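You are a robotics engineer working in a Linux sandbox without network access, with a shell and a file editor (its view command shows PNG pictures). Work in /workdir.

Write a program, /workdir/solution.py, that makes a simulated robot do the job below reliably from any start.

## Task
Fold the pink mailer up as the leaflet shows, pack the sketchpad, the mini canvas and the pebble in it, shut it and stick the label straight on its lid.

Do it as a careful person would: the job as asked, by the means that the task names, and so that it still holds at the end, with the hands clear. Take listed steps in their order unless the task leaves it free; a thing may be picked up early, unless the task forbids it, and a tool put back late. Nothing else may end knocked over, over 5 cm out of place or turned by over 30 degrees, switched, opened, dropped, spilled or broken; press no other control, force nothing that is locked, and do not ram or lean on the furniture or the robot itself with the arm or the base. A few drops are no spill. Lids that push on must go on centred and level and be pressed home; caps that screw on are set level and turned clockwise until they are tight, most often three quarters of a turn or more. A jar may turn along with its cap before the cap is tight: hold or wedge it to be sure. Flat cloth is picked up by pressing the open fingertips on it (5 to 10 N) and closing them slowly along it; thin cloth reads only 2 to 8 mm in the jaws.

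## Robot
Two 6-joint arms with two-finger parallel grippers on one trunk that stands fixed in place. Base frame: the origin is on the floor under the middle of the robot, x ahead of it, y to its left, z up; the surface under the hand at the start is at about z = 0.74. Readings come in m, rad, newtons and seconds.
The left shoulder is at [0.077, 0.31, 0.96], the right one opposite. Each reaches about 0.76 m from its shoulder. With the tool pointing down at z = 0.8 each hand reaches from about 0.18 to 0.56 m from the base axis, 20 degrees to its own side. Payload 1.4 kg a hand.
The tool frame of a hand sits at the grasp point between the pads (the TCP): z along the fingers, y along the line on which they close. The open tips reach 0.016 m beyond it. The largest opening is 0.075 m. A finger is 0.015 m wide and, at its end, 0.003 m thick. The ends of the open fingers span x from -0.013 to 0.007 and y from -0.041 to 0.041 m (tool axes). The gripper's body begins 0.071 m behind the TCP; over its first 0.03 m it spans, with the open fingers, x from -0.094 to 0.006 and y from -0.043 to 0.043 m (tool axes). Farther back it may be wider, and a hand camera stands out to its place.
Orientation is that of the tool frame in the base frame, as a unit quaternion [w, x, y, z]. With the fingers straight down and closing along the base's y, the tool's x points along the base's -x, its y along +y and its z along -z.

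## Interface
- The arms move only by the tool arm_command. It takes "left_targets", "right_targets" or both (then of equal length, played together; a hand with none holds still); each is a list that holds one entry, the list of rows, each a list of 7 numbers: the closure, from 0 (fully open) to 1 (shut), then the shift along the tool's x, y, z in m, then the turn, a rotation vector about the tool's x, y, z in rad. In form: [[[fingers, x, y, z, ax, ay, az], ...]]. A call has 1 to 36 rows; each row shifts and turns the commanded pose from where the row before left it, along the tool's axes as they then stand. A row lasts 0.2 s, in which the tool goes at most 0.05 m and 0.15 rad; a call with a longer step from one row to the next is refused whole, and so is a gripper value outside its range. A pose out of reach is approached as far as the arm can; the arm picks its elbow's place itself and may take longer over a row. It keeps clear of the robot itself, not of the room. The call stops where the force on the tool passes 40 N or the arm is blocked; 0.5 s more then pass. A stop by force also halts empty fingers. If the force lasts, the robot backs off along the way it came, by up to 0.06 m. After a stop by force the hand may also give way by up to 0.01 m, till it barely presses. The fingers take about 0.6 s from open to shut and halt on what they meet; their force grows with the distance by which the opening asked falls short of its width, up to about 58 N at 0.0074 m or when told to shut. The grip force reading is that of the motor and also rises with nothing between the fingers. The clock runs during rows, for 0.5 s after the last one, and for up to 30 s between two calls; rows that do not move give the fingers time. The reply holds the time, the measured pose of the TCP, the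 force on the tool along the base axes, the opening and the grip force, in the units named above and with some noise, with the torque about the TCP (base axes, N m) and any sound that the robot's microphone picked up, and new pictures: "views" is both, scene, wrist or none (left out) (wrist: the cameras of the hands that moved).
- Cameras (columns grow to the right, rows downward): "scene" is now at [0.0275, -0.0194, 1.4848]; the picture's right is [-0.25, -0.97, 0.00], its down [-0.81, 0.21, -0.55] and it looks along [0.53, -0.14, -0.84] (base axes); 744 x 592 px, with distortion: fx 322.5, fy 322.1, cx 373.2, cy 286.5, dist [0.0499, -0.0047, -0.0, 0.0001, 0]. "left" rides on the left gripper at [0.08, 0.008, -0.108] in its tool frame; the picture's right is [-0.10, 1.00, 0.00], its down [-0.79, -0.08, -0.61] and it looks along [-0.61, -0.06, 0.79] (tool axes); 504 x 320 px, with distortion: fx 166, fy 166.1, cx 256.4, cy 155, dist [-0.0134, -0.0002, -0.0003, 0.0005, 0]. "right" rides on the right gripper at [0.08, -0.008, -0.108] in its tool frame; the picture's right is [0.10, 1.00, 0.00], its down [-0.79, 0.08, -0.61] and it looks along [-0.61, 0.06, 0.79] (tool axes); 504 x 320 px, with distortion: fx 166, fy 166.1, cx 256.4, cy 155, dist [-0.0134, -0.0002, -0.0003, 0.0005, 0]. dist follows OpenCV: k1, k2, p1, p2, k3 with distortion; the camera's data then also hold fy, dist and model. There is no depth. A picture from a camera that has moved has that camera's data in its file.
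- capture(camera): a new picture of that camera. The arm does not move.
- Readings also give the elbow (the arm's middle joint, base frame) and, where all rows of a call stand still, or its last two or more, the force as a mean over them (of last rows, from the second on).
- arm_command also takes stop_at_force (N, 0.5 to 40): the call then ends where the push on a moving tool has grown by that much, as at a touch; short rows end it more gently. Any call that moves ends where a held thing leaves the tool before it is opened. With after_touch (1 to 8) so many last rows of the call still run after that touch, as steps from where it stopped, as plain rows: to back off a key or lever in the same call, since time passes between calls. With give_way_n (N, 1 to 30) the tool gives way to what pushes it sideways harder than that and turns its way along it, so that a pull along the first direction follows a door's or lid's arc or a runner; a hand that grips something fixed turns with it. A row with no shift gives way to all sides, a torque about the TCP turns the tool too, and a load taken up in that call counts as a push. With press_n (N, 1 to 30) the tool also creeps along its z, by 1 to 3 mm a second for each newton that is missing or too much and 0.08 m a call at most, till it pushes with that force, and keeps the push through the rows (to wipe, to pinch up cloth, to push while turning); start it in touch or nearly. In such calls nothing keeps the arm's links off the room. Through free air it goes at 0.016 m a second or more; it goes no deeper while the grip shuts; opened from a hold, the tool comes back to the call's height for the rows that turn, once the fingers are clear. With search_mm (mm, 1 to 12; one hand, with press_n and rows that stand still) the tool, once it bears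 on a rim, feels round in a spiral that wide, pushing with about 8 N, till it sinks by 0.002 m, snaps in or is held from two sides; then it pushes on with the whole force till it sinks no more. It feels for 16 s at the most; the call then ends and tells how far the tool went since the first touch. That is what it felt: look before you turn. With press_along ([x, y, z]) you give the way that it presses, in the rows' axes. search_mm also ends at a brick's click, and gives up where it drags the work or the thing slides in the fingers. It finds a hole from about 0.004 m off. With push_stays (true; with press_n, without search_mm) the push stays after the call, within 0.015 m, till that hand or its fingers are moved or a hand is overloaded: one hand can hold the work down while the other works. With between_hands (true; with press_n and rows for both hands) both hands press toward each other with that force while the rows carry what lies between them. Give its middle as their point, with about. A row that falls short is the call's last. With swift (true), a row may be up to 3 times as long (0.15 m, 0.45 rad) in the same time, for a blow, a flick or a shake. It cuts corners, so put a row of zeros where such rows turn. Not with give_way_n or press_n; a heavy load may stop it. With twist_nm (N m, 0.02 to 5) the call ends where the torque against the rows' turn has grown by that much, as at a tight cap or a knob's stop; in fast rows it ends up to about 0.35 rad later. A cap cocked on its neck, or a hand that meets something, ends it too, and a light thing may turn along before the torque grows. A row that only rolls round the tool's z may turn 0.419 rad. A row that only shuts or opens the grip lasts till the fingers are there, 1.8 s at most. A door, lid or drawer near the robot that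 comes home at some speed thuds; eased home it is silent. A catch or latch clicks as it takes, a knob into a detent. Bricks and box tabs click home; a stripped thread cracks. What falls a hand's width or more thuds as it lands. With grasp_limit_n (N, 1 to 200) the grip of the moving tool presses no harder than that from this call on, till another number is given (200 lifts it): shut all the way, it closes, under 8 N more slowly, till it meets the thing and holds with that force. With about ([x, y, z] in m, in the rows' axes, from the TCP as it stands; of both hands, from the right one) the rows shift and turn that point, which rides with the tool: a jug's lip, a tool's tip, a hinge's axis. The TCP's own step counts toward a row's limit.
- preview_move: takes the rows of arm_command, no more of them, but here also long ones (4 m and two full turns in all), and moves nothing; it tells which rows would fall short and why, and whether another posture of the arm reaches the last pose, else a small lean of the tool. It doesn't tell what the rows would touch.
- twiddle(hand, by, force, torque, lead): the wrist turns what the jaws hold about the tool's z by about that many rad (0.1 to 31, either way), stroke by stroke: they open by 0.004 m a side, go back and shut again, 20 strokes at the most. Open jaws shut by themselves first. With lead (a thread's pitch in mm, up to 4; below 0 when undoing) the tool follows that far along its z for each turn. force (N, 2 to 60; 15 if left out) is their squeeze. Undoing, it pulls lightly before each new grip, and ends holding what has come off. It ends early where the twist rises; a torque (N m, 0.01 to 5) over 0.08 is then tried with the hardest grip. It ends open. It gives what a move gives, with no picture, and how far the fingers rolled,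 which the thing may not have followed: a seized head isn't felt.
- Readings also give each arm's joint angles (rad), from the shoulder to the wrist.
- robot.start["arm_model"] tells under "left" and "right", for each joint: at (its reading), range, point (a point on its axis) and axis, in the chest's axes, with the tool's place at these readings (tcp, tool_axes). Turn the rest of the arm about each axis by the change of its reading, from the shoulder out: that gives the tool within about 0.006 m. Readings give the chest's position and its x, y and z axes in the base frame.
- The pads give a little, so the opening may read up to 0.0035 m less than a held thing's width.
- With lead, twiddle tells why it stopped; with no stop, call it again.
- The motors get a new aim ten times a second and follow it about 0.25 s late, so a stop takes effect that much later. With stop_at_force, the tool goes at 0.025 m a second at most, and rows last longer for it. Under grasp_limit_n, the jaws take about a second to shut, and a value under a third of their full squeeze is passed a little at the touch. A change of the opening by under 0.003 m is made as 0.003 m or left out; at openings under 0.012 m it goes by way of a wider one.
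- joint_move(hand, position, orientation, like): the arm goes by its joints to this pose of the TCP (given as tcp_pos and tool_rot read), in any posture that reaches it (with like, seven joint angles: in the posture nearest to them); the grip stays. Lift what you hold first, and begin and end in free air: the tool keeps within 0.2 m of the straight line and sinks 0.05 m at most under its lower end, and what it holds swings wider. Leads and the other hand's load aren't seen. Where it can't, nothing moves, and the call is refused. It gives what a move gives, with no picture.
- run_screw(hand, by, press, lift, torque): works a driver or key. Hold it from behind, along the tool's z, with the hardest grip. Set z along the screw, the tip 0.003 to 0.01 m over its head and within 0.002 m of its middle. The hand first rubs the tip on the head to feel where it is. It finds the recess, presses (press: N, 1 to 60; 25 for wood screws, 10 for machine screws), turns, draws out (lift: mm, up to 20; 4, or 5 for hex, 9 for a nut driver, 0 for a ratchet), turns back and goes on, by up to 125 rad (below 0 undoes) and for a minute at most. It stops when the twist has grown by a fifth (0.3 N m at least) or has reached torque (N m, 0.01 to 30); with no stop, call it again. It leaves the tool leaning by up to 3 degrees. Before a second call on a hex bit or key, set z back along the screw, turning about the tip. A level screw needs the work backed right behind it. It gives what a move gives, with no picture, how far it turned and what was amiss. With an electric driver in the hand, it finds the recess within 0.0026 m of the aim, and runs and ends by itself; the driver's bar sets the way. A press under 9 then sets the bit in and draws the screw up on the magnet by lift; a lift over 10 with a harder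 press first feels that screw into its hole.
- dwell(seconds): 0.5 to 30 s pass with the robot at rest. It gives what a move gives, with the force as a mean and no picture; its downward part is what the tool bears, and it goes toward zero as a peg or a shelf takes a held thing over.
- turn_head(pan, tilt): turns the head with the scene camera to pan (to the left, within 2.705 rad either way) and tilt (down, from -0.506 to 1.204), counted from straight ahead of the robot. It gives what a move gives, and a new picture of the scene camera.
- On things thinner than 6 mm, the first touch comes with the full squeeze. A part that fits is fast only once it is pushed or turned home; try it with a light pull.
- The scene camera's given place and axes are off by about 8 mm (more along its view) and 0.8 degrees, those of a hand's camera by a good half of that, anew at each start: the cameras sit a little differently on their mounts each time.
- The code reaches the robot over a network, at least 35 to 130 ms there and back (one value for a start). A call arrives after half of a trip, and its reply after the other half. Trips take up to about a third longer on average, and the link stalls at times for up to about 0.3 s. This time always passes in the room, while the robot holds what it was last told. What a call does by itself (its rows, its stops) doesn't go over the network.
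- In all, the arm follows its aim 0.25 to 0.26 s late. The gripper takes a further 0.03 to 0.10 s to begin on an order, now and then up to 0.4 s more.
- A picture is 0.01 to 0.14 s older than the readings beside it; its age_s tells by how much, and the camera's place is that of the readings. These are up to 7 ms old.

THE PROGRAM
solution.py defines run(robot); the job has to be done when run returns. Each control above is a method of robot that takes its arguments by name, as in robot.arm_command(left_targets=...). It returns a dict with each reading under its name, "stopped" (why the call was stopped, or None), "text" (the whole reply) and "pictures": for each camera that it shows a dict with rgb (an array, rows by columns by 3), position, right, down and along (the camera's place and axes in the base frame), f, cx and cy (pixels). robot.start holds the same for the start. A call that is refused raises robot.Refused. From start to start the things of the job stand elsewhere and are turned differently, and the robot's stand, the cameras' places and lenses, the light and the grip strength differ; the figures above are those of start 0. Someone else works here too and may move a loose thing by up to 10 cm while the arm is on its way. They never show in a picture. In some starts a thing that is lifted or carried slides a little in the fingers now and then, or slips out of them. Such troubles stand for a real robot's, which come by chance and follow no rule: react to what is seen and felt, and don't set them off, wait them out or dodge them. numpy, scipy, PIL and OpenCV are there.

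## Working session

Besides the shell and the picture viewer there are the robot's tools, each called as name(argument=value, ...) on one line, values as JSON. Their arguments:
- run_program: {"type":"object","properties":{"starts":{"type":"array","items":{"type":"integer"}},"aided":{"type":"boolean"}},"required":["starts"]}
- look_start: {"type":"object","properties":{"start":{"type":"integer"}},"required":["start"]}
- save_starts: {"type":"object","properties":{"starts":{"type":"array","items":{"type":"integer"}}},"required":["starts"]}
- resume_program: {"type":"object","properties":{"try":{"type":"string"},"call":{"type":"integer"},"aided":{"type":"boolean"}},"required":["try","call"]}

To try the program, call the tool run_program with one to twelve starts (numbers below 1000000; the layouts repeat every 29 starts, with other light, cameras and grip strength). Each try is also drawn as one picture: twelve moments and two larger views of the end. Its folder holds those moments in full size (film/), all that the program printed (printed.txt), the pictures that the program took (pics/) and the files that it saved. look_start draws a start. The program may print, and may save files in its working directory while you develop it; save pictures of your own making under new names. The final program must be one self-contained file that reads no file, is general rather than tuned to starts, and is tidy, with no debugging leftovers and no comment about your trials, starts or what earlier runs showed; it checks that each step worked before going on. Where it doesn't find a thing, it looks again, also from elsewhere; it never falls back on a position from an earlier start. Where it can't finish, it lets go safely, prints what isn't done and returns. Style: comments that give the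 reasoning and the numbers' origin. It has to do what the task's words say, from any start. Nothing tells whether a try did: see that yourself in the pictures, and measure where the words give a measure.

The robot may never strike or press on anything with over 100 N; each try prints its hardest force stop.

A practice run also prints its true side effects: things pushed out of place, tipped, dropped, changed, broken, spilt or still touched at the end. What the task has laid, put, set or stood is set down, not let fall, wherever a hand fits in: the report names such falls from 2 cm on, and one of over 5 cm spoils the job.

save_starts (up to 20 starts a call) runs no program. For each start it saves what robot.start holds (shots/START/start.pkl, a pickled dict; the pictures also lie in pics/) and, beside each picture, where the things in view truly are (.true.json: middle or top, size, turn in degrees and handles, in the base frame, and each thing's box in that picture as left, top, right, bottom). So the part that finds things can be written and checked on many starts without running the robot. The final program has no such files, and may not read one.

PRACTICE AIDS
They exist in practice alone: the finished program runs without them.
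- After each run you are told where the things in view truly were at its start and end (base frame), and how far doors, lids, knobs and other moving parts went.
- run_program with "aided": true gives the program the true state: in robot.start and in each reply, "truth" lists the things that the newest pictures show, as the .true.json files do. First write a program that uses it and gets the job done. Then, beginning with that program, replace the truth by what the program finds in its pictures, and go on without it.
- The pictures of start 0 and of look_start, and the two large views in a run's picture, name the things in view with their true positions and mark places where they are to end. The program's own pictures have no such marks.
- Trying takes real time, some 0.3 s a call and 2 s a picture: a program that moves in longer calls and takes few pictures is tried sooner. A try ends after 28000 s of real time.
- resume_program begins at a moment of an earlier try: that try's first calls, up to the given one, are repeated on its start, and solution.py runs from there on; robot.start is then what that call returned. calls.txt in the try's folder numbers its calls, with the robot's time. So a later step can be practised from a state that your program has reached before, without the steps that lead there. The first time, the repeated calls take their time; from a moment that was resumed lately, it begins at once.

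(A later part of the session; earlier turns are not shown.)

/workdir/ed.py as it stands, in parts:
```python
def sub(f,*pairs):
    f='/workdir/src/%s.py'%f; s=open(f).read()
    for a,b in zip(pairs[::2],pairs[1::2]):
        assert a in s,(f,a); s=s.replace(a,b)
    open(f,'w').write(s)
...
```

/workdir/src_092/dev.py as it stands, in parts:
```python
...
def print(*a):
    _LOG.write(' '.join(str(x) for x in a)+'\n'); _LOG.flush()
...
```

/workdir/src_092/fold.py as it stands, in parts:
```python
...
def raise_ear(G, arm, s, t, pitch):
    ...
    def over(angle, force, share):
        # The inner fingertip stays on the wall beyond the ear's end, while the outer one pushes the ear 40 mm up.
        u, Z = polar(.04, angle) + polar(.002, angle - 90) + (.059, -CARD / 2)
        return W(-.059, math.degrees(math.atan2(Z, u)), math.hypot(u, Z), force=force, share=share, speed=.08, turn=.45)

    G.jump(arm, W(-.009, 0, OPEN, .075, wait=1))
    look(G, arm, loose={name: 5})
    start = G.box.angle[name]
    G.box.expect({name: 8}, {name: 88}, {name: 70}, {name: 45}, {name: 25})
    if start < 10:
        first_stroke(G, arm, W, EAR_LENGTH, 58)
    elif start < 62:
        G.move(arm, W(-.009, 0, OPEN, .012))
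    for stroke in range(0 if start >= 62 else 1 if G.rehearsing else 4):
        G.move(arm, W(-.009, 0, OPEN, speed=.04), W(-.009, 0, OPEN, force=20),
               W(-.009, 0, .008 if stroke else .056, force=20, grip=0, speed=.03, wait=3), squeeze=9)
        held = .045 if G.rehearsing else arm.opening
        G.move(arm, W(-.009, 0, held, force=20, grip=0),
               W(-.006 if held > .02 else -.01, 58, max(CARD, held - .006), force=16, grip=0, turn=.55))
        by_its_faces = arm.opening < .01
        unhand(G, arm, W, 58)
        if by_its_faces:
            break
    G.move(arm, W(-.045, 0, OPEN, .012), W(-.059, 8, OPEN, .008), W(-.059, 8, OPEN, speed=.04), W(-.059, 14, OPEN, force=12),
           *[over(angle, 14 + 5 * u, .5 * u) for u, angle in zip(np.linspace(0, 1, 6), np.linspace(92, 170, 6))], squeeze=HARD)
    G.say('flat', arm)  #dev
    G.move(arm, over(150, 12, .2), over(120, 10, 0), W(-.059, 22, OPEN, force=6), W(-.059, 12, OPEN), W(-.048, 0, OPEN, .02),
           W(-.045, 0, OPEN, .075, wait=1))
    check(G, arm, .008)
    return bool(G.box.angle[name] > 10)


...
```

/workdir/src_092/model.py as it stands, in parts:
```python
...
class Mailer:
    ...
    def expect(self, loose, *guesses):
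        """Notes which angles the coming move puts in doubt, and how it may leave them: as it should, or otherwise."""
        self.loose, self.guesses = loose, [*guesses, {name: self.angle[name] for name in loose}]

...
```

```bash
cd /workdir && python3 - <<'E'
import cv2,numpy as np
d='runs/092_start125/pics/'
f=['055_right','086_right','087_right']
a=[cv2.imread(d+x+'.png') for x in f]+[cv2.resize(cv2.imread(d+'083_scene.png')[190:390,220:535],(504,320))]
cv2.imwrite('m1.png',np.vstack([np.hstack(a[:2]),np.hstack(a[2:])]))
E
sed -n '/^def sight/,/^def check/p' src/sight.py | head -75
```

```text
def sight(G, arm, slide=.004, loose=None, guesses=({},), picture=None):
    """One step of a Kalman filter: a picture of the mailer corrects the robot's errors, the place and the angles.

    slide is how far the mailer may have moved since the last one. Returns whether the model could be laid on it.
    """
    if G.rehearsing:
        return True
    if FAKE: return True  #dev
    view, carrier, mount = picture or take_picture(G, arm, G.box.place)
    J, noise = np.zeros((9, len(DOUBT))), np.zeros(len(DOUBT))
    J[6:, 30:], noise[30:] = np.eye(3), (slide, slide, 400 * slide)
    if arm:
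        k = 12 * G.arms.index(arm)
        J[:6, k:k + 6] = np.kron(np.eye(2), carrier[:3, :3].T) @ arm.sensitivity()
        J[:6, k + 6:k + 12], noise[k + 6:k + 12] = np.eye(6), WANDER
    else:
        J[:6, 24:30] = np.eye(6)
    G.doubt = G.doubt + np.diag(noise ** 2)
    best = None
    for widen in (0, 4):
        doubt = G.doubt + np.diag((widen * noise) ** 2)
        root = np.linalg.cholesky(J @ doubt @ J.T)
        fit, angles = fit_mailer(G.box, view, carrier, mount, root, loose or {}, guesses)
        if best is None or fit.hits - fit.misses > best[0].hits - best[0].misses + 10:
            best = fit, angles, doubt, root
        if fit.hits > 4 * fit.misses:
            break
    fit, angles, doubt, root = best
    good = fit.hits > max(50, 15 + 1.6 * fit.misses)
    if good:
        gain = doubt @ J.T @ np.linalg.inv(root.T)
        change = gain @ fit.change[:9]
        G.doubt = doubt - gain @ (np.eye(9) - fit.doubt[:9, :9]) @ gain.T
        G.left.correct(change[:12])
        G.right.correct(change[12:24])
        G.head_error = G.head_error @ nudge(change[24:30])
        G.box.place = G.box.place + change[30:]
        G.box.bend(dict(zip(NAMES, angles)))
    trace_look(G, arm, view, fit, loose or {}, good, root @ fit.change[:9])  #dev
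    return good


def look(G, arm, slide=.004, loose=None, guesses=({},)):
    if not sight(G, arm, slide, loose, guesses):
        raise Trouble('the mailer is not as it was thought to be')


def check(G, arm, slide=.004):
```

View /workdir/m1.png

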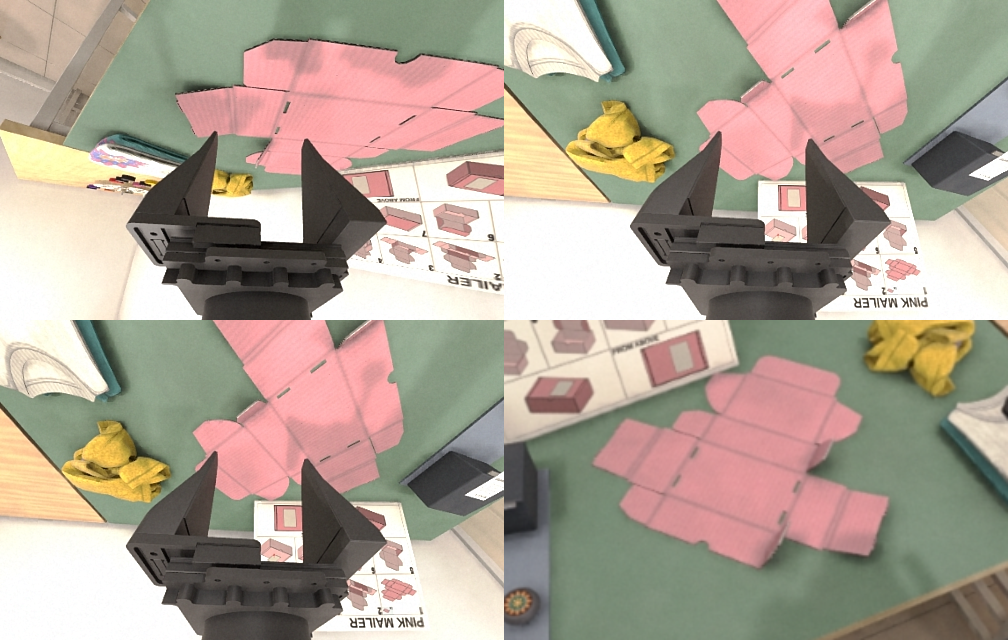

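```bash
cd /workdir && cat > e.py <<'E'
from ed import *
sub('fold',"""    G.box.expect({name: 8}, {name: 88}, {name: 70}, {name: 45}, {name: 25})
    if start < 10:""","""    # An ear's angle shows badly from afar, so if the work is cut short it must not be taken for upright.
    G.box.expect({name: 6}, {name: 45}, {name: 25}, {name: 65})
    if start < 10:""","""    G.say('flat', arm)  #dev
""","""    G.say('flat', arm)  #dev
    G.box.expect({name: 8}, {name: 88}, {name: 70}, {name: 45}, {name: 25})
""")
E
python3 e.py; cat src/label.py; ls runs/092_start116/pics/*.png | tail -8 | xargs -n1 basename | tr '\n' ' '
```

```text
# ---------------------------------------------------------------------------------------------------------- the label
#
# The label's frame has Y along its long side, pointing into the feeder. Its first 24 mm stand out over the feeder's lip.

LABEL_ON_LID = np.array([.02, 0, .0655])     # as the leaflet shows it: right of the lid's middle, its long side along Y


def at_label(label, heading, camera, tilt, gap=0, back=0, up=0, **pace):
    """The waypoint with the jaws across the label's faces, 12 mm in from its edge.

    The fingers head so many degrees to the left of its Y and dip by tilt; the camera is on their left (1) or right (-1).
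    """
    ahead = np.array([-sin(heading), cos(heading), 0])
    R = axes(ahead * cos(tilt) - UP * sin(tilt), camera * cross(UP, ahead))
    return Way(label @ pose(R, np.array([.019 * sin(heading), -.0305, up]) - back * ahead), TIP, gap, **pace)


def askew(heading):
    return 40 < abs(heading) < 80


def levelled(T):
    """The pose turned the shortest way till its Z points up."""
    axis = cross(T[:3, 2], UP)
    return pose(rot(axis / max(length(axis), 1e-9) * math.acos(min(1., T[2, 2]))) @ T[:3, :3], T[:3, 3])


def search_feeder(G):
    """Looks for the label with the head camera, in case its feeder has been moved."""
    for arm in G.arms:
        G.park(arm)
    before = G.desk.things['label']
    top = find(take_picture(G, None, before[:2, 3])[0], 'label', levelled(before), .15, 45, G.box)
    if top is not None:
        G.desk.note('label', top)


def peel(G, arm, heading, camera, tilt):
    def W(*jaws_and_offsets, pull=0, **pace):
        return at_label(G.desk.things['label'] @ pose(p=[0, -pull, 0]), heading, camera, tilt, *jaws_and_offsets, **pace)

    # The arm's errors change with its posture, so the label is looked at with the hand as it will be for the grip.
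    G.jump(arm, W(.03, .035, .09 - tilt / 500, wait=1))
    if not G.rehearsing and not FAKE:
        top = find(take_picture(G, arm)[0], 'label', G.desk.things['label'], .035, 15, rise=.006)
        if top is None:
            search_feeder(G)
            raise Trouble('the label is not where it was')
        G.desk.note('label', top)
    G.desk.heed(but=('label',))
    G.need(hand_gap(W(.03, .035).tcp, .03, G.box.points()), .005, .025, 'the mailer')
    G.move(arm, W(.03, .035, .003, wait=1))
    G.move(arm, G.trimmed(arm, W(.03, speed=.06)))
    G.say('at label', arm)  #dev
    G.clasp(arm, 0, SQUEEZE)
    G.move(arm, W(up=.006, pull=.015, speed=.03), W(up=.02, pull=.07, speed=.05), W(up=.05, pull=.07))
    arm.load = .08


def on_label(G, arm, lean, X, up, gap=0, **pace):
    """The waypoint for the other hand's fingertips on the label's place, X to the right of its middle."""
    return way(G.box.frame, LABEL_ON_LID + [X, 0, up], (arm.s, 0, 0), (arm.s * lean, 0), gap=gap, **pace)


def lay(G, arm, heading, camera, flip, tilt, lean):
    """Lowers the label on the lid, its far end first. The other hand first sees how it hangs, and then holds it down."""
    other, turn, shift = G.other(arm), flip, np.zeros(3)

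    def W(up, gap=0, back=0, **pace):
        return at_label(G.box.frame @ pose(spin(turn), LABEL_ON_LID + shift), heading, camera, tilt, gap, back, up, **pace)

    G.jump(arm, W(.065, wait=1))
    G.jump(other, on_label(G, other, lean, other.s * (lean - 25) / 500 + .035, .11, wait=1))
    for weight in () if G.rehearsing or FAKE else (1, .5):
        # The label runs on from the pads and sags by some 7 degrees. Laid flat about the pads, it should be in its place.
        expected = arm.tcp @ inv(at_label(np.eye(4), heading, camera, -7).tcp)
        picture = take_picture(G, other)
        seen = find(picture[0], 'label', expected, .03, 22, rise=.006, tilt=.12)
        if seen is None:
            raise Trouble('the label is not to be seen in the jaws')
        sight(G, other, .002, picture=picture)
        seen = other.tcp @ inv(picture[1]) @ seen
        pads = apply(arm.tcp, TIP)
        flat = inv(G.box.frame) @ levelled(pose(seen[:3, :3], pads)) @ pose(p=(seen[:3, 3] - pads) @ seen[:3, :3])
        # Its lowest edge meets the lid first and keeps its heading. Held askew, it lands on a corner and swings round that.
        hanging = wrap(heading_of(inv(G.box.frame) @ seen), 180)
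        # The two looks count alike.
        more = -weight * (hanging + 1.35 * askew(heading) * (wrap(heading_of(flat), 180) - hanging))
        turn += more
        # The hand turns about the label's place, and takes the label's error round with it. That edge drags by 3 mm.
        shift[:2] = (spin(more) @ (shift + LABEL_ON_LID - flat[:3, 3]) + spin(turn + heading) @ [0, .003, 0])[:2]
        trace_label(G, flat, seen)  #dev
        G.move(arm, W(.065, speed=.08, wait=1))
    # From here on the label may stick to the lid, so it is no longer the hand's to take away.
    arm.load = 0
    G.desk.forget('label')
    G.move(arm, W(.03, speed=.05), W(.008, speed=.03))
    # The fingertips press a little way from the pads, on the part of the label that is lying.
    away = G.box.frame[:3, :3] @ spin(turn) @ [0, .012, 0]

    def P(up, **pace):
        w = on_label(G, other, lean, .008, up, **pace)
        w.tip[:3, 3] += away
        return w

    G.move(other, P(.04), P(.012), P(0, speed=.03), P(0, push=downward(8)))
    G.clasp(arm, .012)
    G.move(arm, W(.012, .012, .04, speed=.03), W(.06, .012, .07))
    G.move(other, P(.005), P(.05))


def smooth(G, arm, lean):
    """Presses the label on all over, with both fingertips at once, and then sees where it is."""
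    G.jump(arm, on_label(G, arm, lean, 0, .06, .024, wait=1))
    for gap, places in ((.024, (0, .02, -.02)), (.064, (-.02, 0, .02))):
        G.move(arm, *[on_label(G, arm, lean, X, up, gap, push=downward(force), speed=.06)
                      for X in places for up, force in ((.01, 0), (0, 10), (.01, 0))])
    G.move(arm, on_label(G, arm, lean, .02, .11, OPEN, wait=1))
    look(G, arm, .006, {'lid': 3})
    if not G.rehearsing and not FAKE:
        seen = find(take_picture(G, arm)[0], 'label', G.box.frame @ pose(p=LABEL_ON_LID), .05)
        if seen is None:
            raise Trouble('the label is not on the lid')
        seen = inv(G.box.frame) @ seen
        print(f'the label is {1000 * length(seen[:2, 3] - LABEL_ON_LID[:2]):.0f} mm from its place and turned by '
              f'{wrap(heading_of(seen), 180):.0f} degrees')
    G.labelled = True


def label_grips(G):
    """The grips by which the label could be drawn off its feeder if the mailer were out of the way, with their ease."""
    def peel_freely(G, *grip):
        G.box.place = np.array([1, 0, 0])
        for arm in G.arms:
            G.park(arm)
        peel(G, *grip)

    grips = {}
    for grip in itertools.product(G.arms, range(-120, 121, 15), (-1, 1)):
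        ease, tilt = max((G.ease_of(peel_freely, *grip, tilt) * weight, tilt) for tilt, weight in ((15, 1), (24, .8)))
        grips[(*grip, tilt)] = ease
    return {grip: ease for grip, ease in grips.items() if ease > .25 * max(grips.values())}


def peel_and_lay(G, arm, heading, camera, tilt):
    peel(G, arm, heading, camera, tilt)
    options = [(arm, heading, camera, flip, dip, lean) for lean in (25, 42) for dip in (20, 27, 35) for flip in (0, 180)]
    for tries_left in (2, 1, 0):
        try:
            return G.do(lay, options)
        except Trouble as trouble:
            if G.rehearsing or not (arm.load and tries_left):
                raise
            print('holding on to the label:', trouble)


def label_box(G, grips):
    G.do(peel_and_lay, grips, [abs(grip[1]) / 200 + .6 * askew(grip[1]) - math.log2(ease) for grip, ease in grips.items()])


def press_label(G):
    G.do(smooth, [(arm, lean) for lean in (25, 42) for arm in G.arms[::-1]])


def shut_for_label(G):
    """A shut box offers no grip, so it is shut at a place where the label can be laid on it as well."""
    def shut_and_label(G):
        shut_box(G)
        if grips:
            label_box(G, grips)

    G.release(*G.arms)
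    grips = label_grips(G) if 'label' in G.desk.things else {}
    make_room(G, (.39, -.11, -105), shut_and_label)
    if wings_in(G):
        shut_box(G)
493_right.png 496_right.png 503_right.png 507_left.png 515_right.png 518_right.png 536_right.png 537_right.png 
```

```bash
cd /workdir; ls; cmp solution.py final_092.py && echo same; diff -r src src_092
```

```text
__pycache__
an1.py
an10.py
an11.py
an12.py
an13.py
an14.py
an15.py
an16.py
an17.py
an18.py
an19.py
an2.py
an3.py
an4.py
an5.py
an6.py
an7.py
an8.py
an9.py
avg.npy
cams.pkl
chart.png
coll.pkl
d.sh
dbg.py
dry
dry.out
dry.py
dryall.sh
e.py
ed.py
errs.pkl
exp.py
exp_030.py
exp_051.py
f10.py
f11.py
f2.py
f3.py
f4.py
f5.py
f6.py
f7.py
f8.py
f9.py
feas.py
final_092.py
fits.pkl
gen_prev.py
lab.py
last.py
lg.sh
log.txt
look124.jpg
look128.jpg
look130.jpg
look131.jpg
look148.jpg
look167.jpg
look175.jpg
look178.jpg
look187.jpg
look189.jpg
look198.jpg
look200.jpg
look205.jpg
look216.jpg
look230.jpg
look235.jpg
look255.jpg
look264.jpg
look287.jpg
look419.jpg
look437.jpg
look551.jpg
look589.jpg
m1.png
m2.png
marks.pkl
mk.py
mkexp.py
mkset.py
montage.py
pics
prev.pkl
prev_data.py
rec.pkl
runs
shots
solution.py
src
src_050
src_064
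src_067
src_068
src_072
src_077
src_079
src_080
src_082
src_086
src_087
src_088
src_089
src_090
src_092
start0
t1.py
t10.py
t11.py
t12.py
t13.py
t14.py
t15.py
t16.py
t17.py
t18.py
t19.py
t2.py
t20.py
t21.py
t22.py
t23.py
t24.py
t25.py
t26.py
t27.py
t28.py
t29.py
t3.py
t30.py
t31.py
t32.py
t33.py
t34.py
t35.py
t36.py
t37.py
t38.py
t39.py
t4.py
t40.py
t41.py
t42.py
t43.py
t5.py
t6.py
t7.py
t8.py
t9.py
topview.py
tr.sh
trace.pkl
vis.py
same
diff -r src/fold.py src_092/fold.py
72,73c72
<     # An ear's angle shows badly from afar, so if the work is cut short it must not be taken for upright.
<     G.box.expect({name: 6}, {name: 45}, {name: 25}, {name: 65})
---
>     G.box.expect({name: 8}, {name: 88}, {name: 70}, {name: 45}, {name: 25})
91d89
<     G.box.expect({name: 8}, {name: 88}, {name: 70}, {name: 45}, {name: 25})
```

```bash
cd /workdir; sed -n 55,125p src/fold.py; grep -n "def expect" -A22 src/*.py | head -60; cat dryall.sh
```

```text
def raise_ear(G, arm, s, t, pitch):
    """Strokes an ear up till it slides between the pads, and then presses it down on its wall.

    Only that leaves it upright. An ear that leans out would come down on the side flap and press its set out.
    """
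    name, W = ear(t, s), astride(G, s, .09, t * .085, pitch)

    def over(angle, force, share):
        # The inner fingertip stays on the wall beyond the ear's end, while the outer one pushes the ear 40 mm up.
        u, Z = polar(.04, angle) + polar(.002, angle - 90) + (.059, -CARD / 2)
        return W(-.059, math.degrees(math.atan2(Z, u)), math.hypot(u, Z), force=force, share=share, speed=.08, turn=.45)

    G.jump(arm, W(-.009, 0, OPEN, .075, wait=1))
    look(G, arm, loose={name: 5})
    start = G.box.angle[name]
    # An ear's angle shows badly from afar, so if the work is cut short it must not be taken for upright.
    G.box.expect({name: 6}, {name: 45}, {name: 25}, {name: 65})
    if start < 10:
        first_stroke(G, arm, W, EAR_LENGTH, 58)
    elif start < 62:
        G.move(arm, W(-.009, 0, OPEN, .012))
    for stroke in range(0 if start >= 62 else 1 if G.rehearsing else 4):
        G.move(arm, W(-.009, 0, OPEN, speed=.04), W(-.009, 0, OPEN, force=20),
               W(-.009, 0, .008 if stroke else .056, force=20, grip=0, speed=.03, wait=3), squeeze=9)
        held = .045 if G.rehearsing else arm.opening
        G.move(arm, W(-.009, 0, held, force=20, grip=0),
               W(-.006 if held > .02 else -.01, 58, max(CARD, held - .006), force=16, grip=0, turn=.55))
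        by_its_faces = arm.opening < .01
        unhand(G, arm, W, 58)
        if by_its_faces:
            break
    G.move(arm, W(-.045, 0, OPEN, .012), W(-.059, 8, OPEN, .008), W(-.059, 8, OPEN, speed=.04), W(-.059, 14, OPEN, force=12),
           *[over(angle, 14 + 5 * u, .5 * u) for u, angle in zip(np.linspace(0, 1, 6), np.linspace(92, 170, 6))], squeeze=HARD)
    G.say('flat', arm)  #dev
    G.box.expect({name: 8}, {name: 88}, {name: 70}, {name: 45}, {name: 25})
    G.move(arm, over(150, 12, .2), over(120, 10, 0), W(-.059, 22, OPEN, force=6), W(-.059, 12, OPEN), W(-.048, 0, OPEN, .02),
           W(-.045, 0, OPEN, .075, wait=1))
    check(G, arm, .008)
    return bool(G.box.angle[name] > 10)


def flat_jobs(box):
    """What is left to do on the flat blank: (step, its arguments after the arm), the side flaps first."""
    if max(box.angle['front'], box.angle['back']) > 12:
        return []
    flaps = [(lift_flap, (s,)) for s in (1, -1) if box.angle['inner', s] < 11 and not hooked(box, s)]
    return flaps + [(raise_ear, (s, t)) for s in (1, -1) for t in (1, -1) if box.angle[ear(t, s)] < 79]


def flat_job(G, step, where, pitches=PITCHES):
    G.do(step, [(arm, *where, pitch) for arm in G.arms[::-1] for pitch in pitches])


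def crease_blank(G):
    """Does one of these jobs: where the blank lies, if there is room for it, or else after moving the blank."""
    # A hand that leans far may find no grip, so after a stroke in vain every other one is made with less of a lean.
    misses = len(G.failed['lift_flap'] + G.failed['raise_ear'])
    jobs = [(*job, PITCHES[:5] if misses % 2 else PITCHES) for job in flat_jobs(G.box)]
    for job in jobs:
        if G.ease_of(flat_job, *job, floor=.6):
            return flat_job(G, *job)
    if max(G.box.angle[ear(t, s)] for t in WALL for s in WALL) > 55:
        return arrange(G, (.41, -.22, -90), lambda G: flat_job(G, *jobs[0]))
    G.do(flat_job, [job for job in flat_jobs(G.box) if job[0] is raise_ear])


# ------------------------------------------------------------------------------------------------------ the side flaps

def creased(box, s):
src/model.py:130:    def expect(self, loose, *guesses):
src/model.py-131-        """Notes which angles the coming move puts in doubt, and how it may leave them: as it should, or otherwise."""
src/model.py-132-        self.loose, self.guesses = loose, [*guesses, {name: self.angle[name] for name in loose}]
src/model.py-133-
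src/model.py-134-    def points(self, frame=None):
src/model.py-135-        return apply(self.frame if frame is None else frame, card_points(tuple(self.angle.values())))
#!/bin/bash
# dryall.sh [starts]: dry runs, one line each
cd /workdir; S=${@:-$(seq 0 19)}
echo $S | tr ' ' '\n' | xargs -P2 -I{} sh -c 'OMP_NUM_THREADS=1 OPENBLAS_NUM_THREADS=1 timeout 500 python3 dry.py {}'
for i in $S; do echo "$i: $(grep '^==' dry/$i/log.txt | tail -1 | cut -d'|' -f2 | cut -d'[' -f1) drags $(grep -c '^> drag\|^> carry' dry/$i/log.txt) routes $(grep -c ^ROUTE dry/$i/log.txt) minease $(grep -o 'ease [0-9.]* .*' dry/$i/log.txt | sort | head -1 | cut -c6-) | $(grep -v '^ \.\|^>\|^==\|^ROUTE' dry/$i/log.txt | tail -2 | tr '\n' ';' | cut -c1-130)"; done
```

```bash
cd /workdir; ./mk.py >/dev/null; timeout 170 ./dryall.sh 3 8; ./mk.py final; diff solution.py final_092.py; python3 -c "import solution; print('ok')"
```

```text
3:  call 392 t 826 real 105  drags 8 routes 0 minease 0.35 the card meets things  | done;
8:  call 370 t 784 real 39  drags 5 routes 1 minease 0.54 the strokes are too short  | done;
built 2918
1680,1681c1680
<     # An ear's angle shows badly from afar, so if the work is cut short it must not be taken for upright.
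<     G.box.expect({name: 6}, {name: 45}, {name: 25}, {name: 65})
---
>     G.box.expect({name: 8}, {name: 88}, {name: 70}, {name: 45}, {name: 25})
1698d1696
<     G.box.expect({name: 8}, {name: 88}, {name: 70}, {name: 45}, {name: 25})
ok
```

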